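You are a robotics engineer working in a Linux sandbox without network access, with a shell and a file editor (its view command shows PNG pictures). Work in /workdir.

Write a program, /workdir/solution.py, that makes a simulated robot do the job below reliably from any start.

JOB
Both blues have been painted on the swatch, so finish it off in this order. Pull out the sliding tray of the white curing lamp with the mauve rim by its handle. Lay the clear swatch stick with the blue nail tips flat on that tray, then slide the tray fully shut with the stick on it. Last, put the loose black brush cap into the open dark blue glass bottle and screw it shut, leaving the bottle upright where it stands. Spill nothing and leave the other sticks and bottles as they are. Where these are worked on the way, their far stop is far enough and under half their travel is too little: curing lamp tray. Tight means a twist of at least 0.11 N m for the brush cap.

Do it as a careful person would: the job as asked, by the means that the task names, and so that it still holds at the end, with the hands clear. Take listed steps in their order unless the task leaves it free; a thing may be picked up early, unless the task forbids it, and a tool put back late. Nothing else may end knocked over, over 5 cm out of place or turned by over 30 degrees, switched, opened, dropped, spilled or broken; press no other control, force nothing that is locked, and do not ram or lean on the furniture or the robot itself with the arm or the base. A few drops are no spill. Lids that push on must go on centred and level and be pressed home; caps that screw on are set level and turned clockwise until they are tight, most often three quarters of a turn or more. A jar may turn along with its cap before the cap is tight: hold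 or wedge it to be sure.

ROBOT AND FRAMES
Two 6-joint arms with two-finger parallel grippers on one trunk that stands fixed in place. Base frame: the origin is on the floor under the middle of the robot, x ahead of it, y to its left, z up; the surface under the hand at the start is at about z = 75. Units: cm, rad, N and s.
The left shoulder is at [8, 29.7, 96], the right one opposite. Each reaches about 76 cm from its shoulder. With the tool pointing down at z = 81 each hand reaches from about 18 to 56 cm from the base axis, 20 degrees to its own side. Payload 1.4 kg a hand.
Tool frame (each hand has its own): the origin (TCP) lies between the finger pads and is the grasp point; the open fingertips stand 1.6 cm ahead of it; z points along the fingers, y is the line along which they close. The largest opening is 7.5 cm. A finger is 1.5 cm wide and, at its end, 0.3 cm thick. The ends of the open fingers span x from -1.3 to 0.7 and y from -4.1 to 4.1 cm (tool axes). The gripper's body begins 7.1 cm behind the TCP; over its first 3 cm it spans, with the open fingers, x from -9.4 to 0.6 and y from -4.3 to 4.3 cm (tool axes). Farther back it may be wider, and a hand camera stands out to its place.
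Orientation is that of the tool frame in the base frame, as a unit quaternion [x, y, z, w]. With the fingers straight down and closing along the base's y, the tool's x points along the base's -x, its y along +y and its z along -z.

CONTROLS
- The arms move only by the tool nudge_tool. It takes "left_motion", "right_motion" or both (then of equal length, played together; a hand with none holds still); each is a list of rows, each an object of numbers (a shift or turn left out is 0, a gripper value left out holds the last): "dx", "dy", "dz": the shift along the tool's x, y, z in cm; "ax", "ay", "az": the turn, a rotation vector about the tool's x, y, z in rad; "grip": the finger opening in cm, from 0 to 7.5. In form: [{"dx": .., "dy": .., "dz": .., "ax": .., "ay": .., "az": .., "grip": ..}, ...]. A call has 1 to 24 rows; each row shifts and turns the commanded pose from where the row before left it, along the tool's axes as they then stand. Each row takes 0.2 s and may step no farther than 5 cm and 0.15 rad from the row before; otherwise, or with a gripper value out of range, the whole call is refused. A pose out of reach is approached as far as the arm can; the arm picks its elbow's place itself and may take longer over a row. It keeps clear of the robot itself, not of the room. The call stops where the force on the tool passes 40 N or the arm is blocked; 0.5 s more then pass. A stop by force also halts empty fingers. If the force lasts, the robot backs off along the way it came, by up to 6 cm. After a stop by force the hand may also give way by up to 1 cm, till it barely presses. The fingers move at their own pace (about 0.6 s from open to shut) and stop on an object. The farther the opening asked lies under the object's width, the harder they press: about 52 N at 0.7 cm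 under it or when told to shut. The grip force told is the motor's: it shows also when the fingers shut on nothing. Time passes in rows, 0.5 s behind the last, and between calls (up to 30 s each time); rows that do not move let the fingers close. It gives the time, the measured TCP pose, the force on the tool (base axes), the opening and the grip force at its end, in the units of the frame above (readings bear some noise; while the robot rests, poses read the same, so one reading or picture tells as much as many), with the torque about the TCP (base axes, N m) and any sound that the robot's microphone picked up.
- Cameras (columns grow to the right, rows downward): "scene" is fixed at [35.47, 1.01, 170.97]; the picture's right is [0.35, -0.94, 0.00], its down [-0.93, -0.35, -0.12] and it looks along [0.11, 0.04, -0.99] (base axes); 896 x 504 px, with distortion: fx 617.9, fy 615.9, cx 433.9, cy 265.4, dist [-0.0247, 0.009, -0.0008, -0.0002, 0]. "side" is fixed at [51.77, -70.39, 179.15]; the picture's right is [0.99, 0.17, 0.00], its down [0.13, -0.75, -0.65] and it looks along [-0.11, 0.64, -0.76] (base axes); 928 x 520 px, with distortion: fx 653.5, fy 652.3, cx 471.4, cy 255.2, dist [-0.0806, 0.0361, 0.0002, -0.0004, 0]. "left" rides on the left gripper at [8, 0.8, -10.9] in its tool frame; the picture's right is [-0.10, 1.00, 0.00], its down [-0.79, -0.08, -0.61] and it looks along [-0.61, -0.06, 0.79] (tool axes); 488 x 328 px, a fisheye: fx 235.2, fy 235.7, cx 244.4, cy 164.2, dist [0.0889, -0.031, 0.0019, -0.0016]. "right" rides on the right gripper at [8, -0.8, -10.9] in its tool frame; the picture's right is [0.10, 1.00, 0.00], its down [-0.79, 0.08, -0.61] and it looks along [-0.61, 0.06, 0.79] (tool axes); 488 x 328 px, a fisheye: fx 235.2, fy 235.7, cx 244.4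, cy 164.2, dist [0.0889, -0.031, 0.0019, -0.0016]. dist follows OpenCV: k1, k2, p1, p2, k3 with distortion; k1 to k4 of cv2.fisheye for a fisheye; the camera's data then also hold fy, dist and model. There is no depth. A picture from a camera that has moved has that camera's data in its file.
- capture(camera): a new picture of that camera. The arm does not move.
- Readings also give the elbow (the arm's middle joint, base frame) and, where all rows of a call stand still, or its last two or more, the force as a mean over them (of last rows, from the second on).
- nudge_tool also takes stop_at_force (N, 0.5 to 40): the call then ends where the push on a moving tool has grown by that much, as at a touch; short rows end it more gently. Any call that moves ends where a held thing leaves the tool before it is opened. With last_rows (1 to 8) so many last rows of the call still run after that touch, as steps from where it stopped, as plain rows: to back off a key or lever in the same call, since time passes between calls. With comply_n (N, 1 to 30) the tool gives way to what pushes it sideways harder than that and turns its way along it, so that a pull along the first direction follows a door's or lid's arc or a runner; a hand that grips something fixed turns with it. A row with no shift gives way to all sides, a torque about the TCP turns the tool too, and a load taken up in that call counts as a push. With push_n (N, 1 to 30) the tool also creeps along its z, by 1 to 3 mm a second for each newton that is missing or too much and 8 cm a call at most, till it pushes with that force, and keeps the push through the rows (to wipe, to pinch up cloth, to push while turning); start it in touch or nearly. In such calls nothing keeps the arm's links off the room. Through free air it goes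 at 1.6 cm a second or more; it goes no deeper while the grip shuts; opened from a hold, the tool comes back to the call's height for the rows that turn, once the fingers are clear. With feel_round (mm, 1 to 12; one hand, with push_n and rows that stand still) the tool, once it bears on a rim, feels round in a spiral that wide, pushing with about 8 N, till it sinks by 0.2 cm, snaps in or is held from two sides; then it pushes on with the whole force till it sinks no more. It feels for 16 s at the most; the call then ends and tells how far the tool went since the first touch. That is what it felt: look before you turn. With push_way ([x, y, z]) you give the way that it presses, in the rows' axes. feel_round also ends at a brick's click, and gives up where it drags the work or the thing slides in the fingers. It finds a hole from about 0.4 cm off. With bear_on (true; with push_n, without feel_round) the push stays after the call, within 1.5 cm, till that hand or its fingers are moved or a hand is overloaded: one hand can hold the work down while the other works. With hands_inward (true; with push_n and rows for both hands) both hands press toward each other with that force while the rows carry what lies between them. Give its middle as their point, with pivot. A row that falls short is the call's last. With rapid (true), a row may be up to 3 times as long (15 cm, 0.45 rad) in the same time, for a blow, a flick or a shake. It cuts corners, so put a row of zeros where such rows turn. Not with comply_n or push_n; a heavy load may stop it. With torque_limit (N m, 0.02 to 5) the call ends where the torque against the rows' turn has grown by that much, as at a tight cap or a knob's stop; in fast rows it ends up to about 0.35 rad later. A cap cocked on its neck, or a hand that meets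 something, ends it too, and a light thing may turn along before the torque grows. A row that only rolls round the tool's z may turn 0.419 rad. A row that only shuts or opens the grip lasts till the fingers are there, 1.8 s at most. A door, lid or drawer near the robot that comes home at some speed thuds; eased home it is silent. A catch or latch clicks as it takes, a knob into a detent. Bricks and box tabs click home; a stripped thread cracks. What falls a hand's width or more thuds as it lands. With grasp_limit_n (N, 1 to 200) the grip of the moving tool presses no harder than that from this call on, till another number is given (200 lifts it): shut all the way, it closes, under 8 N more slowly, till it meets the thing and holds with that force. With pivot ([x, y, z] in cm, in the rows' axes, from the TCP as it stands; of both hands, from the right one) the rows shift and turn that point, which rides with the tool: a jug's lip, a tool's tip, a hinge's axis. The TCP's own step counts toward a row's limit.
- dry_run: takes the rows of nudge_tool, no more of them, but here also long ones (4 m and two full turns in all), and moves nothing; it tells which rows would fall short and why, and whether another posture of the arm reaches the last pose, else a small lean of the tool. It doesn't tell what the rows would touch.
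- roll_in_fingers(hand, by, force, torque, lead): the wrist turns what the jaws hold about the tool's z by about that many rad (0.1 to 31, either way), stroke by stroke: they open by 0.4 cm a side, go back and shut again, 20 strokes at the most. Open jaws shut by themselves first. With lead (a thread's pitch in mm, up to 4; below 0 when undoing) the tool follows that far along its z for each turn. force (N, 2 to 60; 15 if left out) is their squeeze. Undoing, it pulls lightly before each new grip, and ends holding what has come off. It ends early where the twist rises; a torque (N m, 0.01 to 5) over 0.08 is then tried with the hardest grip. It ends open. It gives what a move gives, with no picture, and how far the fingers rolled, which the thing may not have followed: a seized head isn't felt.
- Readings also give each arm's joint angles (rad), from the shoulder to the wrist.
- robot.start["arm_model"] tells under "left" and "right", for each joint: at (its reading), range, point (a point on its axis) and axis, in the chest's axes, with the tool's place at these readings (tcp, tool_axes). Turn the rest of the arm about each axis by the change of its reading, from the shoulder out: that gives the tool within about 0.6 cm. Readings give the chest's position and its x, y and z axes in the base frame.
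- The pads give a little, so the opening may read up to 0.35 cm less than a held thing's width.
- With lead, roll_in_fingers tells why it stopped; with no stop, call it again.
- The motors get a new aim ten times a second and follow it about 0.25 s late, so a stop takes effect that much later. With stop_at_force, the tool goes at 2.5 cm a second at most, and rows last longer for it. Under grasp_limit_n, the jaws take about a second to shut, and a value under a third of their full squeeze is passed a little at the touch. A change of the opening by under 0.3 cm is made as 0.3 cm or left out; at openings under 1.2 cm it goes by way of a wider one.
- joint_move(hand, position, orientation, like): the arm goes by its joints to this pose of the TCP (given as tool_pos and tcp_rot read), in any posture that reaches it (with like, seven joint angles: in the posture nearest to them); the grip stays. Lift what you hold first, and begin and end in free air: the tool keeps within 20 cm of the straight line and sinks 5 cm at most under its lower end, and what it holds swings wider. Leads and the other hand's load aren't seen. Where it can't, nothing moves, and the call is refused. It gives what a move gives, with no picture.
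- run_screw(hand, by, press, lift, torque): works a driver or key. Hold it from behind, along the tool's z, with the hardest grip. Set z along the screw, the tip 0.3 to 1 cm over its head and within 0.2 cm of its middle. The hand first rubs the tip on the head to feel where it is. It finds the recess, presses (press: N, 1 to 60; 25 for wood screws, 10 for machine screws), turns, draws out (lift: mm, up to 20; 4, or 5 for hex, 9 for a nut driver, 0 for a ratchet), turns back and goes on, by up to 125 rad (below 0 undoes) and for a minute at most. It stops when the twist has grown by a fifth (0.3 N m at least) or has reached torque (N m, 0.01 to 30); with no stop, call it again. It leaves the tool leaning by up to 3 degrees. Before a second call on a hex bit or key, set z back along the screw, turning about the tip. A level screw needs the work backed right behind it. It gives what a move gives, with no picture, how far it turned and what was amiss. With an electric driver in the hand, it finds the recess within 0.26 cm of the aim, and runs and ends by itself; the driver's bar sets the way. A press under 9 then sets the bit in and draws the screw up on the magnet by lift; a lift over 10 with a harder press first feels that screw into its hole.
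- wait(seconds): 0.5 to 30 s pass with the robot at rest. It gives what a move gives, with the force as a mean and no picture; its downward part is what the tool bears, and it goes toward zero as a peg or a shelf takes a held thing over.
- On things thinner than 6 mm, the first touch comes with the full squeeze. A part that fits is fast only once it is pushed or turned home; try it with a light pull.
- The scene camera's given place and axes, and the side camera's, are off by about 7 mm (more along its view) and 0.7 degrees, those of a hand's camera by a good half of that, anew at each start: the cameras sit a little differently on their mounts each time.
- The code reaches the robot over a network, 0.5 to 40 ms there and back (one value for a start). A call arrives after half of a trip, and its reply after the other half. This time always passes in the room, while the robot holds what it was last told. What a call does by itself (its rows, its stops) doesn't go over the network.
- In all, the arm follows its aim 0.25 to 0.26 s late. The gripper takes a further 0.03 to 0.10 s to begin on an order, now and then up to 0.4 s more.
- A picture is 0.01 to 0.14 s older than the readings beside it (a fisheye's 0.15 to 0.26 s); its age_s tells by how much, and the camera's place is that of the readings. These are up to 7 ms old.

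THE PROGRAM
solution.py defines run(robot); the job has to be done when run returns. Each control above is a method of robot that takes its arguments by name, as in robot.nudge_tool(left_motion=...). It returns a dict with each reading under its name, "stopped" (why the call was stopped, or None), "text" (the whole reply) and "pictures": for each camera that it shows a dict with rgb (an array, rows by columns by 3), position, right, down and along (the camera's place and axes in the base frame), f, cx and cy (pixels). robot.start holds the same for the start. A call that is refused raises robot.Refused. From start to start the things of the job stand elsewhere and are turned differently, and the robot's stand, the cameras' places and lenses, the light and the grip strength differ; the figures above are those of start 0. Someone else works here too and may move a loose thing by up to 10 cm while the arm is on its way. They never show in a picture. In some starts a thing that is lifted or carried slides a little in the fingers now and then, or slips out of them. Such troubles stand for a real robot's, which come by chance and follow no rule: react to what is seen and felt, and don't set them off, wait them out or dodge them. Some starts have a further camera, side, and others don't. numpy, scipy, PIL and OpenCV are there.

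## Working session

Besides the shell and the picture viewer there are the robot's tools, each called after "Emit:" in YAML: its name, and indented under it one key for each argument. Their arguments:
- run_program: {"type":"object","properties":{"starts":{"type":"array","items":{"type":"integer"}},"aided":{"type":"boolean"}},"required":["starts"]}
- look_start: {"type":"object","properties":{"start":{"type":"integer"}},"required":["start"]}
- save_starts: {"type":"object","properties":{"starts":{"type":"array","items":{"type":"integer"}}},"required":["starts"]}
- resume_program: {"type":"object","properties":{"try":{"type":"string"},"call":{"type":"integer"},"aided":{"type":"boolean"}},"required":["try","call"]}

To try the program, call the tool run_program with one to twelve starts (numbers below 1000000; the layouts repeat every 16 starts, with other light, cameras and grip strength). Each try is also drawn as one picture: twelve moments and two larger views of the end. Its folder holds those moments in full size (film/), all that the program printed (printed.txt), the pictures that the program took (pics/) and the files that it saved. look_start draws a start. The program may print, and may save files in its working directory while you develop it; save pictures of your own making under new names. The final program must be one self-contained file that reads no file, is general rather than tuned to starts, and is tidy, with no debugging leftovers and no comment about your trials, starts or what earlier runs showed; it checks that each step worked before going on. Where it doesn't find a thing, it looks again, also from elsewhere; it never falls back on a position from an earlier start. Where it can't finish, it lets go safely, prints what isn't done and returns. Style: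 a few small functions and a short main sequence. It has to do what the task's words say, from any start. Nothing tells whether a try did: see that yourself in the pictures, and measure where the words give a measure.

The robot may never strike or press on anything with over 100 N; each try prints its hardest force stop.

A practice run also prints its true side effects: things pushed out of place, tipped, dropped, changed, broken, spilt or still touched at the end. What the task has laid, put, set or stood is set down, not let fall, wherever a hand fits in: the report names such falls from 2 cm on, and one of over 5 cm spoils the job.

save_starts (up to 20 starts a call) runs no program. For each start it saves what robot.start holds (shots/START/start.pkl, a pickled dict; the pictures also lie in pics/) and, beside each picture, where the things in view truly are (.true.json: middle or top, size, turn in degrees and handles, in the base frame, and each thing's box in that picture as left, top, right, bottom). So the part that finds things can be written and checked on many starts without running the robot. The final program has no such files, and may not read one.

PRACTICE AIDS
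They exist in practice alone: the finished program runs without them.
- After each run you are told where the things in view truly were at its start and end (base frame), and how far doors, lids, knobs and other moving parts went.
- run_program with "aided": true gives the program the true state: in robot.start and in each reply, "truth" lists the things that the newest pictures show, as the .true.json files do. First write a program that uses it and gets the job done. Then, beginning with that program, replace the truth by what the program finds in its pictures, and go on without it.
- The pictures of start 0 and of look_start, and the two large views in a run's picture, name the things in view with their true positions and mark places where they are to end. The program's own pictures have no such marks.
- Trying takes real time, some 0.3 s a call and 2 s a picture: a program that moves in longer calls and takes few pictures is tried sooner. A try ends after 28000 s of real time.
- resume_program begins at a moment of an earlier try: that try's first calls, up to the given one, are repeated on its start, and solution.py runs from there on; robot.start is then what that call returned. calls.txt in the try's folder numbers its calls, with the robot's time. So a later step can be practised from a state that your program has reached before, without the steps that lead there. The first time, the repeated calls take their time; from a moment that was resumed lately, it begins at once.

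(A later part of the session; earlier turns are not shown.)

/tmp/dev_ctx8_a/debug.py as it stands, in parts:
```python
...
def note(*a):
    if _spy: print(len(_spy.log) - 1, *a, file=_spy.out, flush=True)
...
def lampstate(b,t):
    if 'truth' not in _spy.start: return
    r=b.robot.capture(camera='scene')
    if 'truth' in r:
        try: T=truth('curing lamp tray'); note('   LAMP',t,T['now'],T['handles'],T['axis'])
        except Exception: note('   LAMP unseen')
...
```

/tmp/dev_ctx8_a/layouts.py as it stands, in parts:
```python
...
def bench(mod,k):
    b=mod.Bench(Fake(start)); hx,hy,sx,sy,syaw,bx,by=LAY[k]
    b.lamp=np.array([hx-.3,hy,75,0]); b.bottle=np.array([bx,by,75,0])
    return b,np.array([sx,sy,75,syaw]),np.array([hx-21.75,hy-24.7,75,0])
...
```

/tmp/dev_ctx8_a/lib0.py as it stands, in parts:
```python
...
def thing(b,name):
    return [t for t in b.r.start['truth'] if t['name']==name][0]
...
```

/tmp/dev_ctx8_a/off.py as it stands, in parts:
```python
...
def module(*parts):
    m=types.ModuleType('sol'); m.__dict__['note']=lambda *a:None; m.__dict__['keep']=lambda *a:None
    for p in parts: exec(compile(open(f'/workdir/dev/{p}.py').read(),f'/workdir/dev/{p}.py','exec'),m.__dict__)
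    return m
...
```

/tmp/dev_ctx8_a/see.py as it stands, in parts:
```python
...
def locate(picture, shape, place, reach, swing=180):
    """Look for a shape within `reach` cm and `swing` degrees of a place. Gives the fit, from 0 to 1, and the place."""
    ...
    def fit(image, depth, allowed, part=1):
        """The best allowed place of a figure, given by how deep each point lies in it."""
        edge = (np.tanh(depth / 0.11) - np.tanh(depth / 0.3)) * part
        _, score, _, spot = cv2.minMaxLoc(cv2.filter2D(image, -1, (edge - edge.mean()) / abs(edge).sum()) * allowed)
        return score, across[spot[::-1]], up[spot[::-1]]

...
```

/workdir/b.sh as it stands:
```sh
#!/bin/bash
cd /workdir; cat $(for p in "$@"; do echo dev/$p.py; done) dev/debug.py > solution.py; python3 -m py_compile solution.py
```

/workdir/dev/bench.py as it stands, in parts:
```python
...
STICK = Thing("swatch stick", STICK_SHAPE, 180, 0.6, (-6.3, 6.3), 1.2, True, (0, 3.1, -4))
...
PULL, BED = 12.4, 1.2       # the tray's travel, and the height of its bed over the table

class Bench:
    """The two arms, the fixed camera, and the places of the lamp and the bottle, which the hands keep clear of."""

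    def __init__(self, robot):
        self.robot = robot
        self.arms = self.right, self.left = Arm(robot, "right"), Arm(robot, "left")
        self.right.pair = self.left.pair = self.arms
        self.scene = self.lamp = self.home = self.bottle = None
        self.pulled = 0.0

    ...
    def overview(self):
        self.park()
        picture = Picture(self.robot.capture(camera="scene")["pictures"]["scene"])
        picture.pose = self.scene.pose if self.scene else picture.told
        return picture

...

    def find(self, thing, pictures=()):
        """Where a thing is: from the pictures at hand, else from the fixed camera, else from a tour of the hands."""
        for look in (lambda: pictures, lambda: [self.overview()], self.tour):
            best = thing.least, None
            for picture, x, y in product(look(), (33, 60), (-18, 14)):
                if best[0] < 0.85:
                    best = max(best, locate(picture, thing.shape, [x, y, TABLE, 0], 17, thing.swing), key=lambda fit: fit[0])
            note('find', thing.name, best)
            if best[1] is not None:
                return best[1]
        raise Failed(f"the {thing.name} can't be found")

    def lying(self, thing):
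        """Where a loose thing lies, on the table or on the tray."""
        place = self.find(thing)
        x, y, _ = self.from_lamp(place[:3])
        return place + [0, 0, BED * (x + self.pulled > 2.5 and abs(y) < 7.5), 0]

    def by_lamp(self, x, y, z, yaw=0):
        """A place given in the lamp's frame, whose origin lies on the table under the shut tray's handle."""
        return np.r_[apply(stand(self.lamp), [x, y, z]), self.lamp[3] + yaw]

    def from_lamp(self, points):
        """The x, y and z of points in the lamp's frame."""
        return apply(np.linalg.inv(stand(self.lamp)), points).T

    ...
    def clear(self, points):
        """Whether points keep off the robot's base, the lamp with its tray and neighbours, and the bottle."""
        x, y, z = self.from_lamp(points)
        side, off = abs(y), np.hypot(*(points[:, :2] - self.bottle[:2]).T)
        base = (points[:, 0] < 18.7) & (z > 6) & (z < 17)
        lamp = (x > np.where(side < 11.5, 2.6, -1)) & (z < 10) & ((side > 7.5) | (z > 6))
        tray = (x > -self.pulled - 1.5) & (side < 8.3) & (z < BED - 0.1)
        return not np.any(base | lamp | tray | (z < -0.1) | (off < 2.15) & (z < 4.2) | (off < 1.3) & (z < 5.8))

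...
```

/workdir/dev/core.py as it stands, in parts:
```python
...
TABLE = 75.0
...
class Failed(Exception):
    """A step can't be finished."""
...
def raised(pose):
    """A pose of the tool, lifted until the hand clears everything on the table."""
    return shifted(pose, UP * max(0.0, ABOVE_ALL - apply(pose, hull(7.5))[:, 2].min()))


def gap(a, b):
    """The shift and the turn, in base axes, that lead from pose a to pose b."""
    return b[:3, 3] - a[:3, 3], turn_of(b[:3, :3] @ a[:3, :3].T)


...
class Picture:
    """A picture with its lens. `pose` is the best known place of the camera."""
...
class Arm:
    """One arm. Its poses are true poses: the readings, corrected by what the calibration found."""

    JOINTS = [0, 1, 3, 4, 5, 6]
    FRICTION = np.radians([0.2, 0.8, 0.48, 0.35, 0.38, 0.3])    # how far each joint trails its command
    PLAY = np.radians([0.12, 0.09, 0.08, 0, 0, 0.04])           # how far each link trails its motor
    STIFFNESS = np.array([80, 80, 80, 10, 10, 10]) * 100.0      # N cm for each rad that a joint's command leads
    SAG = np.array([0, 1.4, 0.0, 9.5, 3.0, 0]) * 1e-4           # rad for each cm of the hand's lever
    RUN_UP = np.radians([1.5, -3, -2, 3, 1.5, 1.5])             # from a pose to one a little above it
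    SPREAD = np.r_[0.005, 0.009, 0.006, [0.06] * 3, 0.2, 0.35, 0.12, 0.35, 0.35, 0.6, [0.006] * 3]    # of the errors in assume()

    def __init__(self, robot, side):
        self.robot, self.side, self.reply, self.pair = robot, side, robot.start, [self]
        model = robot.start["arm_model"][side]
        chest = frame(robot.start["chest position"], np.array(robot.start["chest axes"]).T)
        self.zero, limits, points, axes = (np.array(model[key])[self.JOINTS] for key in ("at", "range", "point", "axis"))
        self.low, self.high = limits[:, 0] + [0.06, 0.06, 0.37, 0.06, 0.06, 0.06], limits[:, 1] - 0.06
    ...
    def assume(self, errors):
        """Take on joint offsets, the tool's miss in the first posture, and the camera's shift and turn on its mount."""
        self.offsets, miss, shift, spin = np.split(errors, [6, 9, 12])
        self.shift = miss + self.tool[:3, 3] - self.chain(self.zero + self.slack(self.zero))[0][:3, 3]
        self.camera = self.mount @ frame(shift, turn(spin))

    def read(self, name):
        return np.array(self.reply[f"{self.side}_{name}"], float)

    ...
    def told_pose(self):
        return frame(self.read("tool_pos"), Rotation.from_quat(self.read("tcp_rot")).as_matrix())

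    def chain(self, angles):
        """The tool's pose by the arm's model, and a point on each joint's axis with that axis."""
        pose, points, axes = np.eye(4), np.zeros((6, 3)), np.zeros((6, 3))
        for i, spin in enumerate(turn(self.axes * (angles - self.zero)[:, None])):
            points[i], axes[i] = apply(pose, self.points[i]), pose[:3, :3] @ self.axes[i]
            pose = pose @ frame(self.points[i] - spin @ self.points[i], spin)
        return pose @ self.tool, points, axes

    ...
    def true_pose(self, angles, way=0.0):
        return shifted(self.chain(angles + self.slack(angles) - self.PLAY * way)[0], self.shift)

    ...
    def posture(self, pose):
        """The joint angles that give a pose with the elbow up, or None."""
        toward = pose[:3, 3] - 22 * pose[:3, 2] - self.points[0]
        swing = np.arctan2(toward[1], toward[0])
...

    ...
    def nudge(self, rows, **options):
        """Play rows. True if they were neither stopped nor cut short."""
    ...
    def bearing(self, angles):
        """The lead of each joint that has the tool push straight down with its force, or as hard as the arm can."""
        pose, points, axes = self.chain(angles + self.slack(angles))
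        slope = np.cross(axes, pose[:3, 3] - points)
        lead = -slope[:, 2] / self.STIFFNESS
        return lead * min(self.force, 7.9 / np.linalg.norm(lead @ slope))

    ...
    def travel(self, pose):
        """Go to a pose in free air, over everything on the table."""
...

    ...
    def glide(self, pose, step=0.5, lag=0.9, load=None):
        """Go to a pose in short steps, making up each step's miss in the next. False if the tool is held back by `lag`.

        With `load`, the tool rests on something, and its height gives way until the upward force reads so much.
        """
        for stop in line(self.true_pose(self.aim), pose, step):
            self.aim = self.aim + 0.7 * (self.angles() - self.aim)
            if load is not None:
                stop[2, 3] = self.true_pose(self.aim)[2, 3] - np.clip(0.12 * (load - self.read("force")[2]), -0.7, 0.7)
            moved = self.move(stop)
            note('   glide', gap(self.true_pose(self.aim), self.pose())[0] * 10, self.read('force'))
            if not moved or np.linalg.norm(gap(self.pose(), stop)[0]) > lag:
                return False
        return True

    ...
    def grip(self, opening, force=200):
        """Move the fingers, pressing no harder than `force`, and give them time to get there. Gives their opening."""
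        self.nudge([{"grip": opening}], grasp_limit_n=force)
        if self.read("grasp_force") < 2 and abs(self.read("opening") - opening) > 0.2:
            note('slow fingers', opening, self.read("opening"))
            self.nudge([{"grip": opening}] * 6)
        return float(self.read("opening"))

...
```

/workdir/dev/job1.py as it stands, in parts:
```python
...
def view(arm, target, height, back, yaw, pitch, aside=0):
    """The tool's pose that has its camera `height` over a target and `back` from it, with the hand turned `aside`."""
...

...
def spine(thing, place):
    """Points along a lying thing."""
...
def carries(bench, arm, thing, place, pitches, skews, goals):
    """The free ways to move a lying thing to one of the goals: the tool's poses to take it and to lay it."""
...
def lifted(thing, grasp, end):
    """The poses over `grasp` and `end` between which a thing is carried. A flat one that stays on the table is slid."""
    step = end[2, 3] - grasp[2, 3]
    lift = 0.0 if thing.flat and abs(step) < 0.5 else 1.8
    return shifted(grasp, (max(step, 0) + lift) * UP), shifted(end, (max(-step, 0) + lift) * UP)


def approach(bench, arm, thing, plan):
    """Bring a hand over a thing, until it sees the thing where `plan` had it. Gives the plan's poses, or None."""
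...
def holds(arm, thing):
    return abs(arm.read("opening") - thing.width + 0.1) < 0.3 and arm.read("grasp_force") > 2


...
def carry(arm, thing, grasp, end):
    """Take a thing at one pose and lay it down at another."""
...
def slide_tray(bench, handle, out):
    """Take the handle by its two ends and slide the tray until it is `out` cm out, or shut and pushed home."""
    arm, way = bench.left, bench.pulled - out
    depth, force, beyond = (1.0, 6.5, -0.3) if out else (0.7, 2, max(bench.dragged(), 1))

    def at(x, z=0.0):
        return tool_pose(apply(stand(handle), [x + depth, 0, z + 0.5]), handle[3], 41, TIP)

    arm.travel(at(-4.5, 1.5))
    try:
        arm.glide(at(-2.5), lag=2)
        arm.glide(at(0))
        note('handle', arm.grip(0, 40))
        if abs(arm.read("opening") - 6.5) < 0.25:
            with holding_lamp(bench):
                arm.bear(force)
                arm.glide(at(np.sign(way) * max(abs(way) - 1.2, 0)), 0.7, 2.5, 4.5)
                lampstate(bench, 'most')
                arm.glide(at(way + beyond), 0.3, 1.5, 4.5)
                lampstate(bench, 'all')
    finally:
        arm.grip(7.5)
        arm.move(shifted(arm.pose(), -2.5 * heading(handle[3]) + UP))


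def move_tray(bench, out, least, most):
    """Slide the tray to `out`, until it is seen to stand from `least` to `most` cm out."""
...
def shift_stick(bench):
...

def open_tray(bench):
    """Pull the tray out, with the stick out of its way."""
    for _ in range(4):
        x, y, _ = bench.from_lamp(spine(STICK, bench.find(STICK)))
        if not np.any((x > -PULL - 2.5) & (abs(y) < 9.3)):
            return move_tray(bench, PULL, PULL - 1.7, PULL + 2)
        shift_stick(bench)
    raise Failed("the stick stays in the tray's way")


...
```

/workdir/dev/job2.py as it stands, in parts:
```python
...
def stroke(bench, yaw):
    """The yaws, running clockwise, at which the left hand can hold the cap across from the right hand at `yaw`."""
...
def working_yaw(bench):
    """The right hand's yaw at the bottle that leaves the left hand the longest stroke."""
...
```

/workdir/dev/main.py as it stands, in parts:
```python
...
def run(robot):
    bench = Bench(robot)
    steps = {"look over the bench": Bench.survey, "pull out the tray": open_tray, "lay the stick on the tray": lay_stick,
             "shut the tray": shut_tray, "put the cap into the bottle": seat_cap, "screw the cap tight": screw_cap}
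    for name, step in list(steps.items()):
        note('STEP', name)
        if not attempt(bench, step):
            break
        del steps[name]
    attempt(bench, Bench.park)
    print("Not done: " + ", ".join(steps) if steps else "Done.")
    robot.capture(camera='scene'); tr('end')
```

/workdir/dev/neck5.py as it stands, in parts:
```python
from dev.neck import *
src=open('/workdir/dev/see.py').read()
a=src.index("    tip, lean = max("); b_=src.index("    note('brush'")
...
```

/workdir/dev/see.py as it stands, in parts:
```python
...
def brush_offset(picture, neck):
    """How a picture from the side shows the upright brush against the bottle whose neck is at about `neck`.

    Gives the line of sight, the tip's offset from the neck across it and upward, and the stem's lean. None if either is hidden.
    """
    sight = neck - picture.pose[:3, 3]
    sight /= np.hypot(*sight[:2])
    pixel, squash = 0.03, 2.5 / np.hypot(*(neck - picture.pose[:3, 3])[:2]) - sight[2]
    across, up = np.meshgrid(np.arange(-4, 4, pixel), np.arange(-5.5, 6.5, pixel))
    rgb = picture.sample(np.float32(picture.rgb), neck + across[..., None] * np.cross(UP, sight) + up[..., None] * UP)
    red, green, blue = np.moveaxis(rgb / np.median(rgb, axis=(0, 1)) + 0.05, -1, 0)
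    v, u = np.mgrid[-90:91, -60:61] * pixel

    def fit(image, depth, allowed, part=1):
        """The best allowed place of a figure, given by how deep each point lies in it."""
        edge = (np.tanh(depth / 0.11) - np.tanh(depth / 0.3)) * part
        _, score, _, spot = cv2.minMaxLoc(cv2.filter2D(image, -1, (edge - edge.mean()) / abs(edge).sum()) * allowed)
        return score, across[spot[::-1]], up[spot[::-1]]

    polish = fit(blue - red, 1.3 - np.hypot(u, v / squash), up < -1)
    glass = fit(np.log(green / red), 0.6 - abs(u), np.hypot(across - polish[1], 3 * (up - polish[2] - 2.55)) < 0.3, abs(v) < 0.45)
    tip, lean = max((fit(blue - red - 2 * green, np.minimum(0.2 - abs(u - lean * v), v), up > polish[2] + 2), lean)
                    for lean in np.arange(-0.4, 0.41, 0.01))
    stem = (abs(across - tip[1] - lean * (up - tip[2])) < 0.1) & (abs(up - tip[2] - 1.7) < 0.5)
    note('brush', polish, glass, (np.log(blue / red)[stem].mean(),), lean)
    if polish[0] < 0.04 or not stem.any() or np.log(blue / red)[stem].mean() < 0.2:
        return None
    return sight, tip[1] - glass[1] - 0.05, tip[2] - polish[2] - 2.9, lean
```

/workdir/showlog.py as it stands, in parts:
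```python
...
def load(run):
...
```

```bash
cd /workdir && cp -r dev /tmp/dev_ctx9_a && python3 - <<'P'
def sub(f,a,b):
    s=open(f).read(); assert s.count(a)==1,(f,a,s.count(a)); open(f,'w').write(s.replace(a,b))
s=open('dev/see.py').read()
a=s.index("    tip, lean = max("); b=s.index("    note('brush'")
s=s[:a]+'''    dark = blue - red - 2 * np.minimum(green, 1)
    stem, lean = max((fit(dark, np.minimum(0.2 - abs(u - lean * v), v), up > polish[2] + 2), lean) for lean in np.arange(-0.4, 0.41, 0.01))
    along = (abs(across - stem[1] - lean * (up - stem[2])) < 0.02) & (up > polish[2] + 2.4)
    tip = fit(dark, v, along & (abs(up - stem[2] - 0.3) < 1.2), (abs(u) < 0.15) & (abs(v) < 0.8))
    tint = np.log(blue / red)[along & (abs(up - tip[2] - 1.7) < 0.5)]
    note('brush', polish, glass, (tint.mean(),), lean)
    if polish[0] < 0.04 or not tint.size or tint.mean() < 0.2:
        return None
    return sight, tip[1] - glass[1] - 0.05, tip[2] - polish[2] - 2.96, lean
'''
open('dev/see.py','w').write(s)
# core
sub('dev/core.py','''    RUN_UP =''','''    MOST_LEAD = 7.9                                             # cm; a command that leads the tool by more blocks the arm
    RUN_UP =''')
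sub('dev/core.py',"min(self.force, 7.9 / np","min(self.force, self.MOST_LEAD / np")
sub('dev/core.py','''                stop[2, 3] = self.true_pose(self.aim)[2, 3] - np.clip(0.12 * (load - self.read("force")[2]), -0.7, 0.7)
''','''                spare = self.MOST_LEAD - step - np.linalg.norm(gap(self.told_pose(), self.chain(self.command)[0])[0])
                stop[2, 3] = self.true_pose(self.aim)[2, 3] - np.clip(min(0.12 * (load - self.read("force")[2]), spare), -0.7, 0.7)
''')
sub('dev/core.py','''        if self.read("grasp_force") < 2 and abs(self.read("opening") - opening) > 0.2:
            note('slow fingers', opening, self.read("opening"))
            self.nudge([{"grip": opening}] * 6)
''','''        if self.read("grasp_force") < 5 and (force < 200 or abs(self.read("opening") - opening) > 0.2):
            note('slow fingers', opening, self.read("opening"))
            self.nudge([{"dz": 0}] * 5)
''')
sub('dev/job1.py','arm.read("grasp_force") > 2','arm.read("grasp_force") > 5')
sub('dev/job1.py','else 1.8','else 1.6')
# bench
sub('dev/bench.py','''    def find(self, thing, pictures=()):
        """Where a thing is: from the pictures at hand, else from the fixed camera, else from a tour of the hands."""
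        for look in (lambda: pictures, lambda: [self.overview()], self.tour):
            best = thing.least, None
            for picture, x, y in product(look(), (33, 60), (-18, 14)):
                if best[0] < 0.85:
                    best = max(best, locate(picture, thing.shape, [x, y, TABLE, 0], 17, thing.swing), key=lambda fit: fit[0])
            note('find', thing.name, best)
            if best[1] is not None:
                return best[1]
        raise Failed(f"the {thing.name} can't be found")
''','''    def find(self, thing, pictures=()):
        """Where a thing is: from the pictures at hand, else from the fixed camera, else from a tour of the hands."""
        for look in (lambda: pictures, lambda: [self.overview()], self.tour):
            if (place := spot(thing, look())) is not None:
                return place
        raise Failed(f"the {thing.name} can't be found")
''')
sub('dev/bench.py','''class Bench:''','''def spot(thing, pictures):
    """Where on the table some pictures show a thing best. None if they don't show it."""
    best = thing.least, None
    for picture, x, y in product(pictures, (33, 60), (-18, 14)):
        if best[0] < 0.85:
            best = max(best, locate(picture, thing.shape, [x, y, TABLE, 0], 17, thing.swing), key=lambda fit: fit[0])
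    note('find', thing.name, best)
    return best[1]


class Bench:''')
sub('dev/bench.py','''        place = self.find(thing)
        x, y, _ = self.from_lamp(place[:3])
        return place + [0, 0, BED * (x + self.pulled > 2.5 and abs(y) < 7.5), 0]
''','''        place = self.find(thing)
        return place + [0, 0, BED * self.over_tray(place), 0]

    def over_tray(self, place):
        x, y, _ = self.from_lamp(place[:3])
        return x + self.pulled > 2.5 and abs(y) < 7.5
''')
sub('dev/bench.py',"self.pulled = 0.0","self.pulled, self.loaded = 0.0, False")
sub('dev/bench.py','''        return not np.any(base | lamp | tray |''','''        mat = (x > -8) & (y < -13) & (z < 2.6)
        return not np.any(base | lamp | tray | mat |''')
sub('dev/bench.py',"the lamp with its tray and neighbours, and the bottle.","the lamp and its tray, the things beside it, and the bottle.")
# job1
sub('dev/job1.py','''                arm.glide(at(np.sign(way) * max(abs(way) - 1.2, 0)), 0.7, 2.5, 4.5)
                lampstate(bench, 'most')
                arm.glide(at(way + beyond), 0.3, 1.5, 4.5)
''','''                if arm.glide(at(np.sign(way) * max(abs(way) - 1.2, 0)), 0.7, 2.5, 4.5):
                    arm.glide(at(way + beyond), 0.3, 1.5, 4.5)
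''')
s=open('dev/job1.py').read()
a=s.index("def open_tray")
s=s[:a]+'''def in_the_way(bench):
    x, y, _ = bench.from_lamp(spine(STICK, bench.find(STICK)))
    return np.any((x > -PULL - 2.5) & (abs(y) < 9.3))


def open_tray(bench):
    """Pull the tray out, with the stick out of its way."""
    for _ in range(4):
        if bench.loaded or not in_the_way(bench):
            return move_tray(bench, PULL, PULL - 1.7, PULL + 2)
        shift_stick(bench)
    raise Failed("the stick stays in the tray's way")


def stick_plan(bench, place):
    goals = [bench.by_lamp(9.3 - bench.pulled, 0, BED, yaw + flip) for yaw in (-50, -40, -60, -30) for flip in (0, 180)]
    return next(carries(bench, bench.left, STICK, place, (35,), (0,), goals), None)


def on_tray(bench):
    """Whether the left hand's camera sees the whole stick lie on the tray's bed."""
    arm, bed = bench.left, bench.by_lamp(9.3 - bench.pulled, 0, BED)
    arm.travel(view(arm, bed, 18, 12, bed[3] - 15, 28))
    score, place = locate(arm.look(), STICK.shape, bed, 7)
    x, y, _ = bench.from_lamp(spine(STICK, place))
    note('on bed', score, (x + bench.pulled).min(), (x + bench.pulled).max(), y.min(), y.max(), place[3])
    return score > STICK.least and np.all((abs(x + bench.pulled - 10.2) < 6.6) & (abs(y) < 6.9))


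def lay_stick(bench):
    for _ in range(7):
        if bench.loaded and on_tray(bench):
            return
        if poses := approach(bench, bench.left, STICK, lambda place: stick_plan(bench, place)):
            carry(bench.left, STICK, *poses)
            bench.loaded = True
        else:
            shift_stick(bench)
    raise Failed("the stick doesn't get onto the tray")


def shut_tray(bench):
    move_tray(bench, 0, -1, 0.1)
    place = spot(STICK, [bench.overview()])
    if place is not None and not bench.over_tray(place):
        bench.loaded = False
        raise Failed("the stick has come off the tray")


def load_lamp(bench):
    open_tray(bench)
    lay_stick(bench)
    shut_tray(bench)
'''
open('dev/job1.py','w').write(s)
sub('dev/main.py','''"pull out the tray": open_tray, "lay the stick on the tray": lay_stick,
             "shut the tray": shut_tray, "put''','''"shut the stick into the lamp": load_lamp,
             "put''')
P
cat dev/mc_cap.py | head -40
cat > /tmp/t1.py <<'P'
from dev.layouts import *
mod=module('core','calib','see','bench','job1','job2')
rng=np.random.default_rng(0)
for k in range(16):
    out=[]
    for rep in range(3):
        b,place,cap=bench(mod,k)
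        for a in b.arms: a.assume(rng.normal(size=15)*a.SPREAD*.7)
        b.bottle[:2]+=rng.normal(size=2)*.5
        b.pulled=12; bed=b.by_lamp(9.3-12,0,1.2); P=mod.view(b.left,bed,18,12,-15,28)
        ok=b.left.posture(P) is not None and mod.raised(P)[2,3]-P[2,3]
        b.pulled=0
        try: y=mod.working_yaw(b); out.append(f'{y}/{len(mod.stroke(b,y))} v{ok}')
        except mod.Failed: out.append('FAIL')
    print(k,*out,flush=True)
P
python3 /tmp/t1.py
```

```text
import sys,re; sys.path.insert(0,'/workdir')
from dev.layouts import *
from itertools import product
mod=module('core','calib','see','bench','job1','job2'); UP=mod.UP
class Got(Exception): pass
def fake_approach(b,arm,thing,plan):
    P=plan(b.place)
    if P: raise Got(yp(P[0]))
mod.approach=fake_approach
rng=np.random.default_rng(int(sys.argv[1]))
for k in range(int(sys.argv[1]),16,2):
  out=[]
  for rep in range(int(sys.argv[2])):
    b,_,place=bench(mod,k)
    for a in b.arms: a.assume(rng.normal(size=15)*a.SPREAD*.7)
    tag=''; place=place+np.r_[rng.normal(size=2)*.25,0,0]
    if rep<4: pass
    elif rep%2:
        while True:
            p=place+np.r_[rng.uniform(3,10)*mod.heading(rng.uniform(0,360)),rng.normal()*25]
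            if p[0]>22 and b.clear(mod.spine(mod.CAP,p)): break
        place=p; tag='cap(%.0f,%.0f,%.0f)'%tuple(p[[0,1,3]])
    elif rep:
        B=b.bottle.copy()
        while True:
            b.bottle=B+np.r_[rng.uniform(3,10)*mod.heading(rng.uniform(0,360)),0]
            if b.bottle[0]>22 and b.clear(mod.spine(mod.CAP,place)): break
        tag='bot(%.0f,%.0f)'%tuple(b.bottle[:2])
    t0=time.time(); res='D'
    if mod.cap_plan(b,place) is None:
        b.place=place
        try: mod.shift_cap(b)
        except Got as e: res=str(e)
        except mod.Failed: res='FAIL'
    try: y=mod.working_yaw(b); res+='' if y==-75 else 'y%d'%y
    except mod.Failed: res+=' NOYAW'
    out.append(tag*('FAIL' in res or 'NOY' in res)+res+('(%.0fs)'%(time.time()-t0))*(time.time()-t0>4))
  print(k,' '.join(out),flush=True)
0 -75/13 v0.0 FAIL FAIL
1 -90/11 vFalse -90/11 vFalse -90/11 vFalse
2 -75/13 v0.0 -75/13 v0.0 -75/13 v0.0
3 -75/13 v0.0 -75/13 v0.0 -75/13 v0.0
4 -75/9 v0.0 -75/9 v0.0 -75/8 v0.1048318132474293
5 -90/11 vFalse -90/11 v0.059989220886990324 -90/11 vFalse
6 -75/13 v0.0 -75/13 v0.0 -75/13 v0.0631707626941278
7 -75/11 v0.053398314327253615 -75/11 v0.0 -75/12 v0.012477720710037943
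8 -90/11 v0.0 -90/12 v0.0 -90/12 v0.0
9 -75/10 v0.0 -75/11 v0.0 -75/11 v0.0
10 -75/13 v0.0 -75/13 vFalse -75/13 vFalse
11 -90/10 v0.0 -90/11 v0.0 -90/11 v0.0
12 -75/11 v0.0 -75/11 v0.0 -75/11 v0.0
13 -75/12 v0.0 -75/12 v0.0 -75/12 v0.0
14 -75/13 v0.1626455612464497 -75/13 vFalse -75/13 v0.0
15 -90/9 v0.03327644509425909 -90/9 v0.05742877686499526 -90/8 v0.0
```

```bash
cd /workdir && sed -i 's/mat = (x > -8) & (y < -13) & (z < 2.6)/mat = (x > -8) \& (y < -28) \& (z < 2.6)/' dev/bench.py && sed -i 's/view(arm, bed, 18, 12, bed\[3\] - 15, 28)/view(arm, bed, 18, 15, bed[3] - 15, 32)/' dev/job1.py && sed -i 's/bed,18,12,-15,28/bed,18,15,-15,32/; s/v{ok}/v{ok:.1f}/; s/ok=b.left.posture(P) is not None and mod.raised(P)\[2,3\]-P\[2,3\]/ok=mod.raised(P)[2,3]-P[2,3] if b.left.posture(P) is not None else -9/' /tmp/t1.py && python3 /tmp/t1.py
cat > /tmp/t2.py <<'P'
from dev.layouts import *
mod=module('core','calib','see','bench')
import glob,os
for d in sorted(glob.glob('/workdir/runs/03[67]_*')):
    log=load(os.path.basename(d)); r=[r for n,k,r in log if n=='capture' and 'scene' in r['pictures']][-1]
    p=mod.Picture(r['pictures']['scene'])
    best=max((mod.locate(p,mod.STICK.shape,[x,y,75,0],17,180) for x in (33,60) for y in (-18,14)),key=lambda f:f[0])
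    print(d[-12:],best,flush=True)
P
python3 /tmp/t2.py
```

```text
0 -75/13 v0.0 -75/13 v0.0 -75/13 v0.0
1 -90/11 v0.0 -90/11 v0.0 -90/11 v0.0
2 -75/13 v0.0 -75/13 v0.0 -75/13 v0.0
3 -75/13 v0.0 -75/13 v0.0 -75/13 v0.0
4 -75/9 v0.0 -75/9 v0.0 -75/8 v0.0
5 -90/11 v0.0 -90/11 v0.0 -90/11 v0.0
6 -75/13 v0.0 -75/13 v0.0 -75/13 v0.0
7 -75/11 v0.0 -75/11 v0.0 -75/12 v0.0
8 -90/11 v0.0 -90/12 v0.0 -90/12 v0.0
9 -75/10 v0.0 -75/11 v0.0 -75/11 v0.0
10 -75/13 v0.0 -75/13 v0.0 -75/13 v0.0
11 -90/10 v0.0 -90/11 v0.0 -90/11 v0.0
12 -75/11 v0.0 -75/11 v0.0 -75/11 v0.0
13 -75/12 v0.0 -75/12 v0.0 -75/12 v0.0
14 -75/13 v0.0 -75/13 v0.0 -75/13 v0.0
15 -90/10 v0.0 -90/10 v0.0 -90/9 v0.0
036_start100 (0.10366284102201462, array([  58.75,  -25.5 ,   75.  , -130.  ]))
036_start102 (0.09028290212154388, array([  60. ,  -20.5,   75. , -130. ]))
036_start103 (0.08612548559904099, array([  60.,  -26.,   75., -150.]))
036_start104 (0.054615575820207596, array([  52.5,  -27. ,   75. , -150. ]))
036_start105 (0.03073137067258358, array([ 67.5 ,  10.75,  75.  , -90.  ]))
036_start107 (0.10452374070882797, array([  54.,  -31.,   75., -140.]))
036_start109 (0.07572078704833984, array([  58.75,  -26.5 ,   75.  , -140.  ]))
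/036_start37 (0.08847857266664505, array([  61.25,  -31.5 ,   75.  , -140.  ]))
037_start102 (0.10934190452098846, array([  60. ,  -20.5,   75. , -130. ]))
037_start104 (0.0711311399936676, array([  52.5,  -27. ,   75. , -150. ]))
037_start106 (0.1540842354297638, array([  59.  ,  -32.25,   75.  , -130.  ]))
037_start109 (0.066168412566185, array([  58.5,  -26.5,   75. , -140. ]))
037_start111 (0.04036283120512962, array([66.5 , 13.75, 75.  , 80.  ]))
037_start112 (0.10832579433917999, array([  59.5,  -21. ,   75. , -140. ]))
037_start113 (0.02703222632408142, array([  59.75,  -31.  ,   75.  , -150.  ]))
037_start114 (0.12477828562259674, array([  58.75,  -29.  ,   75.  , -130.  ]))
```

```bash
cd /workdir
./b.sh core calib see bench job1 job2 main
```

```text
(no output)
```

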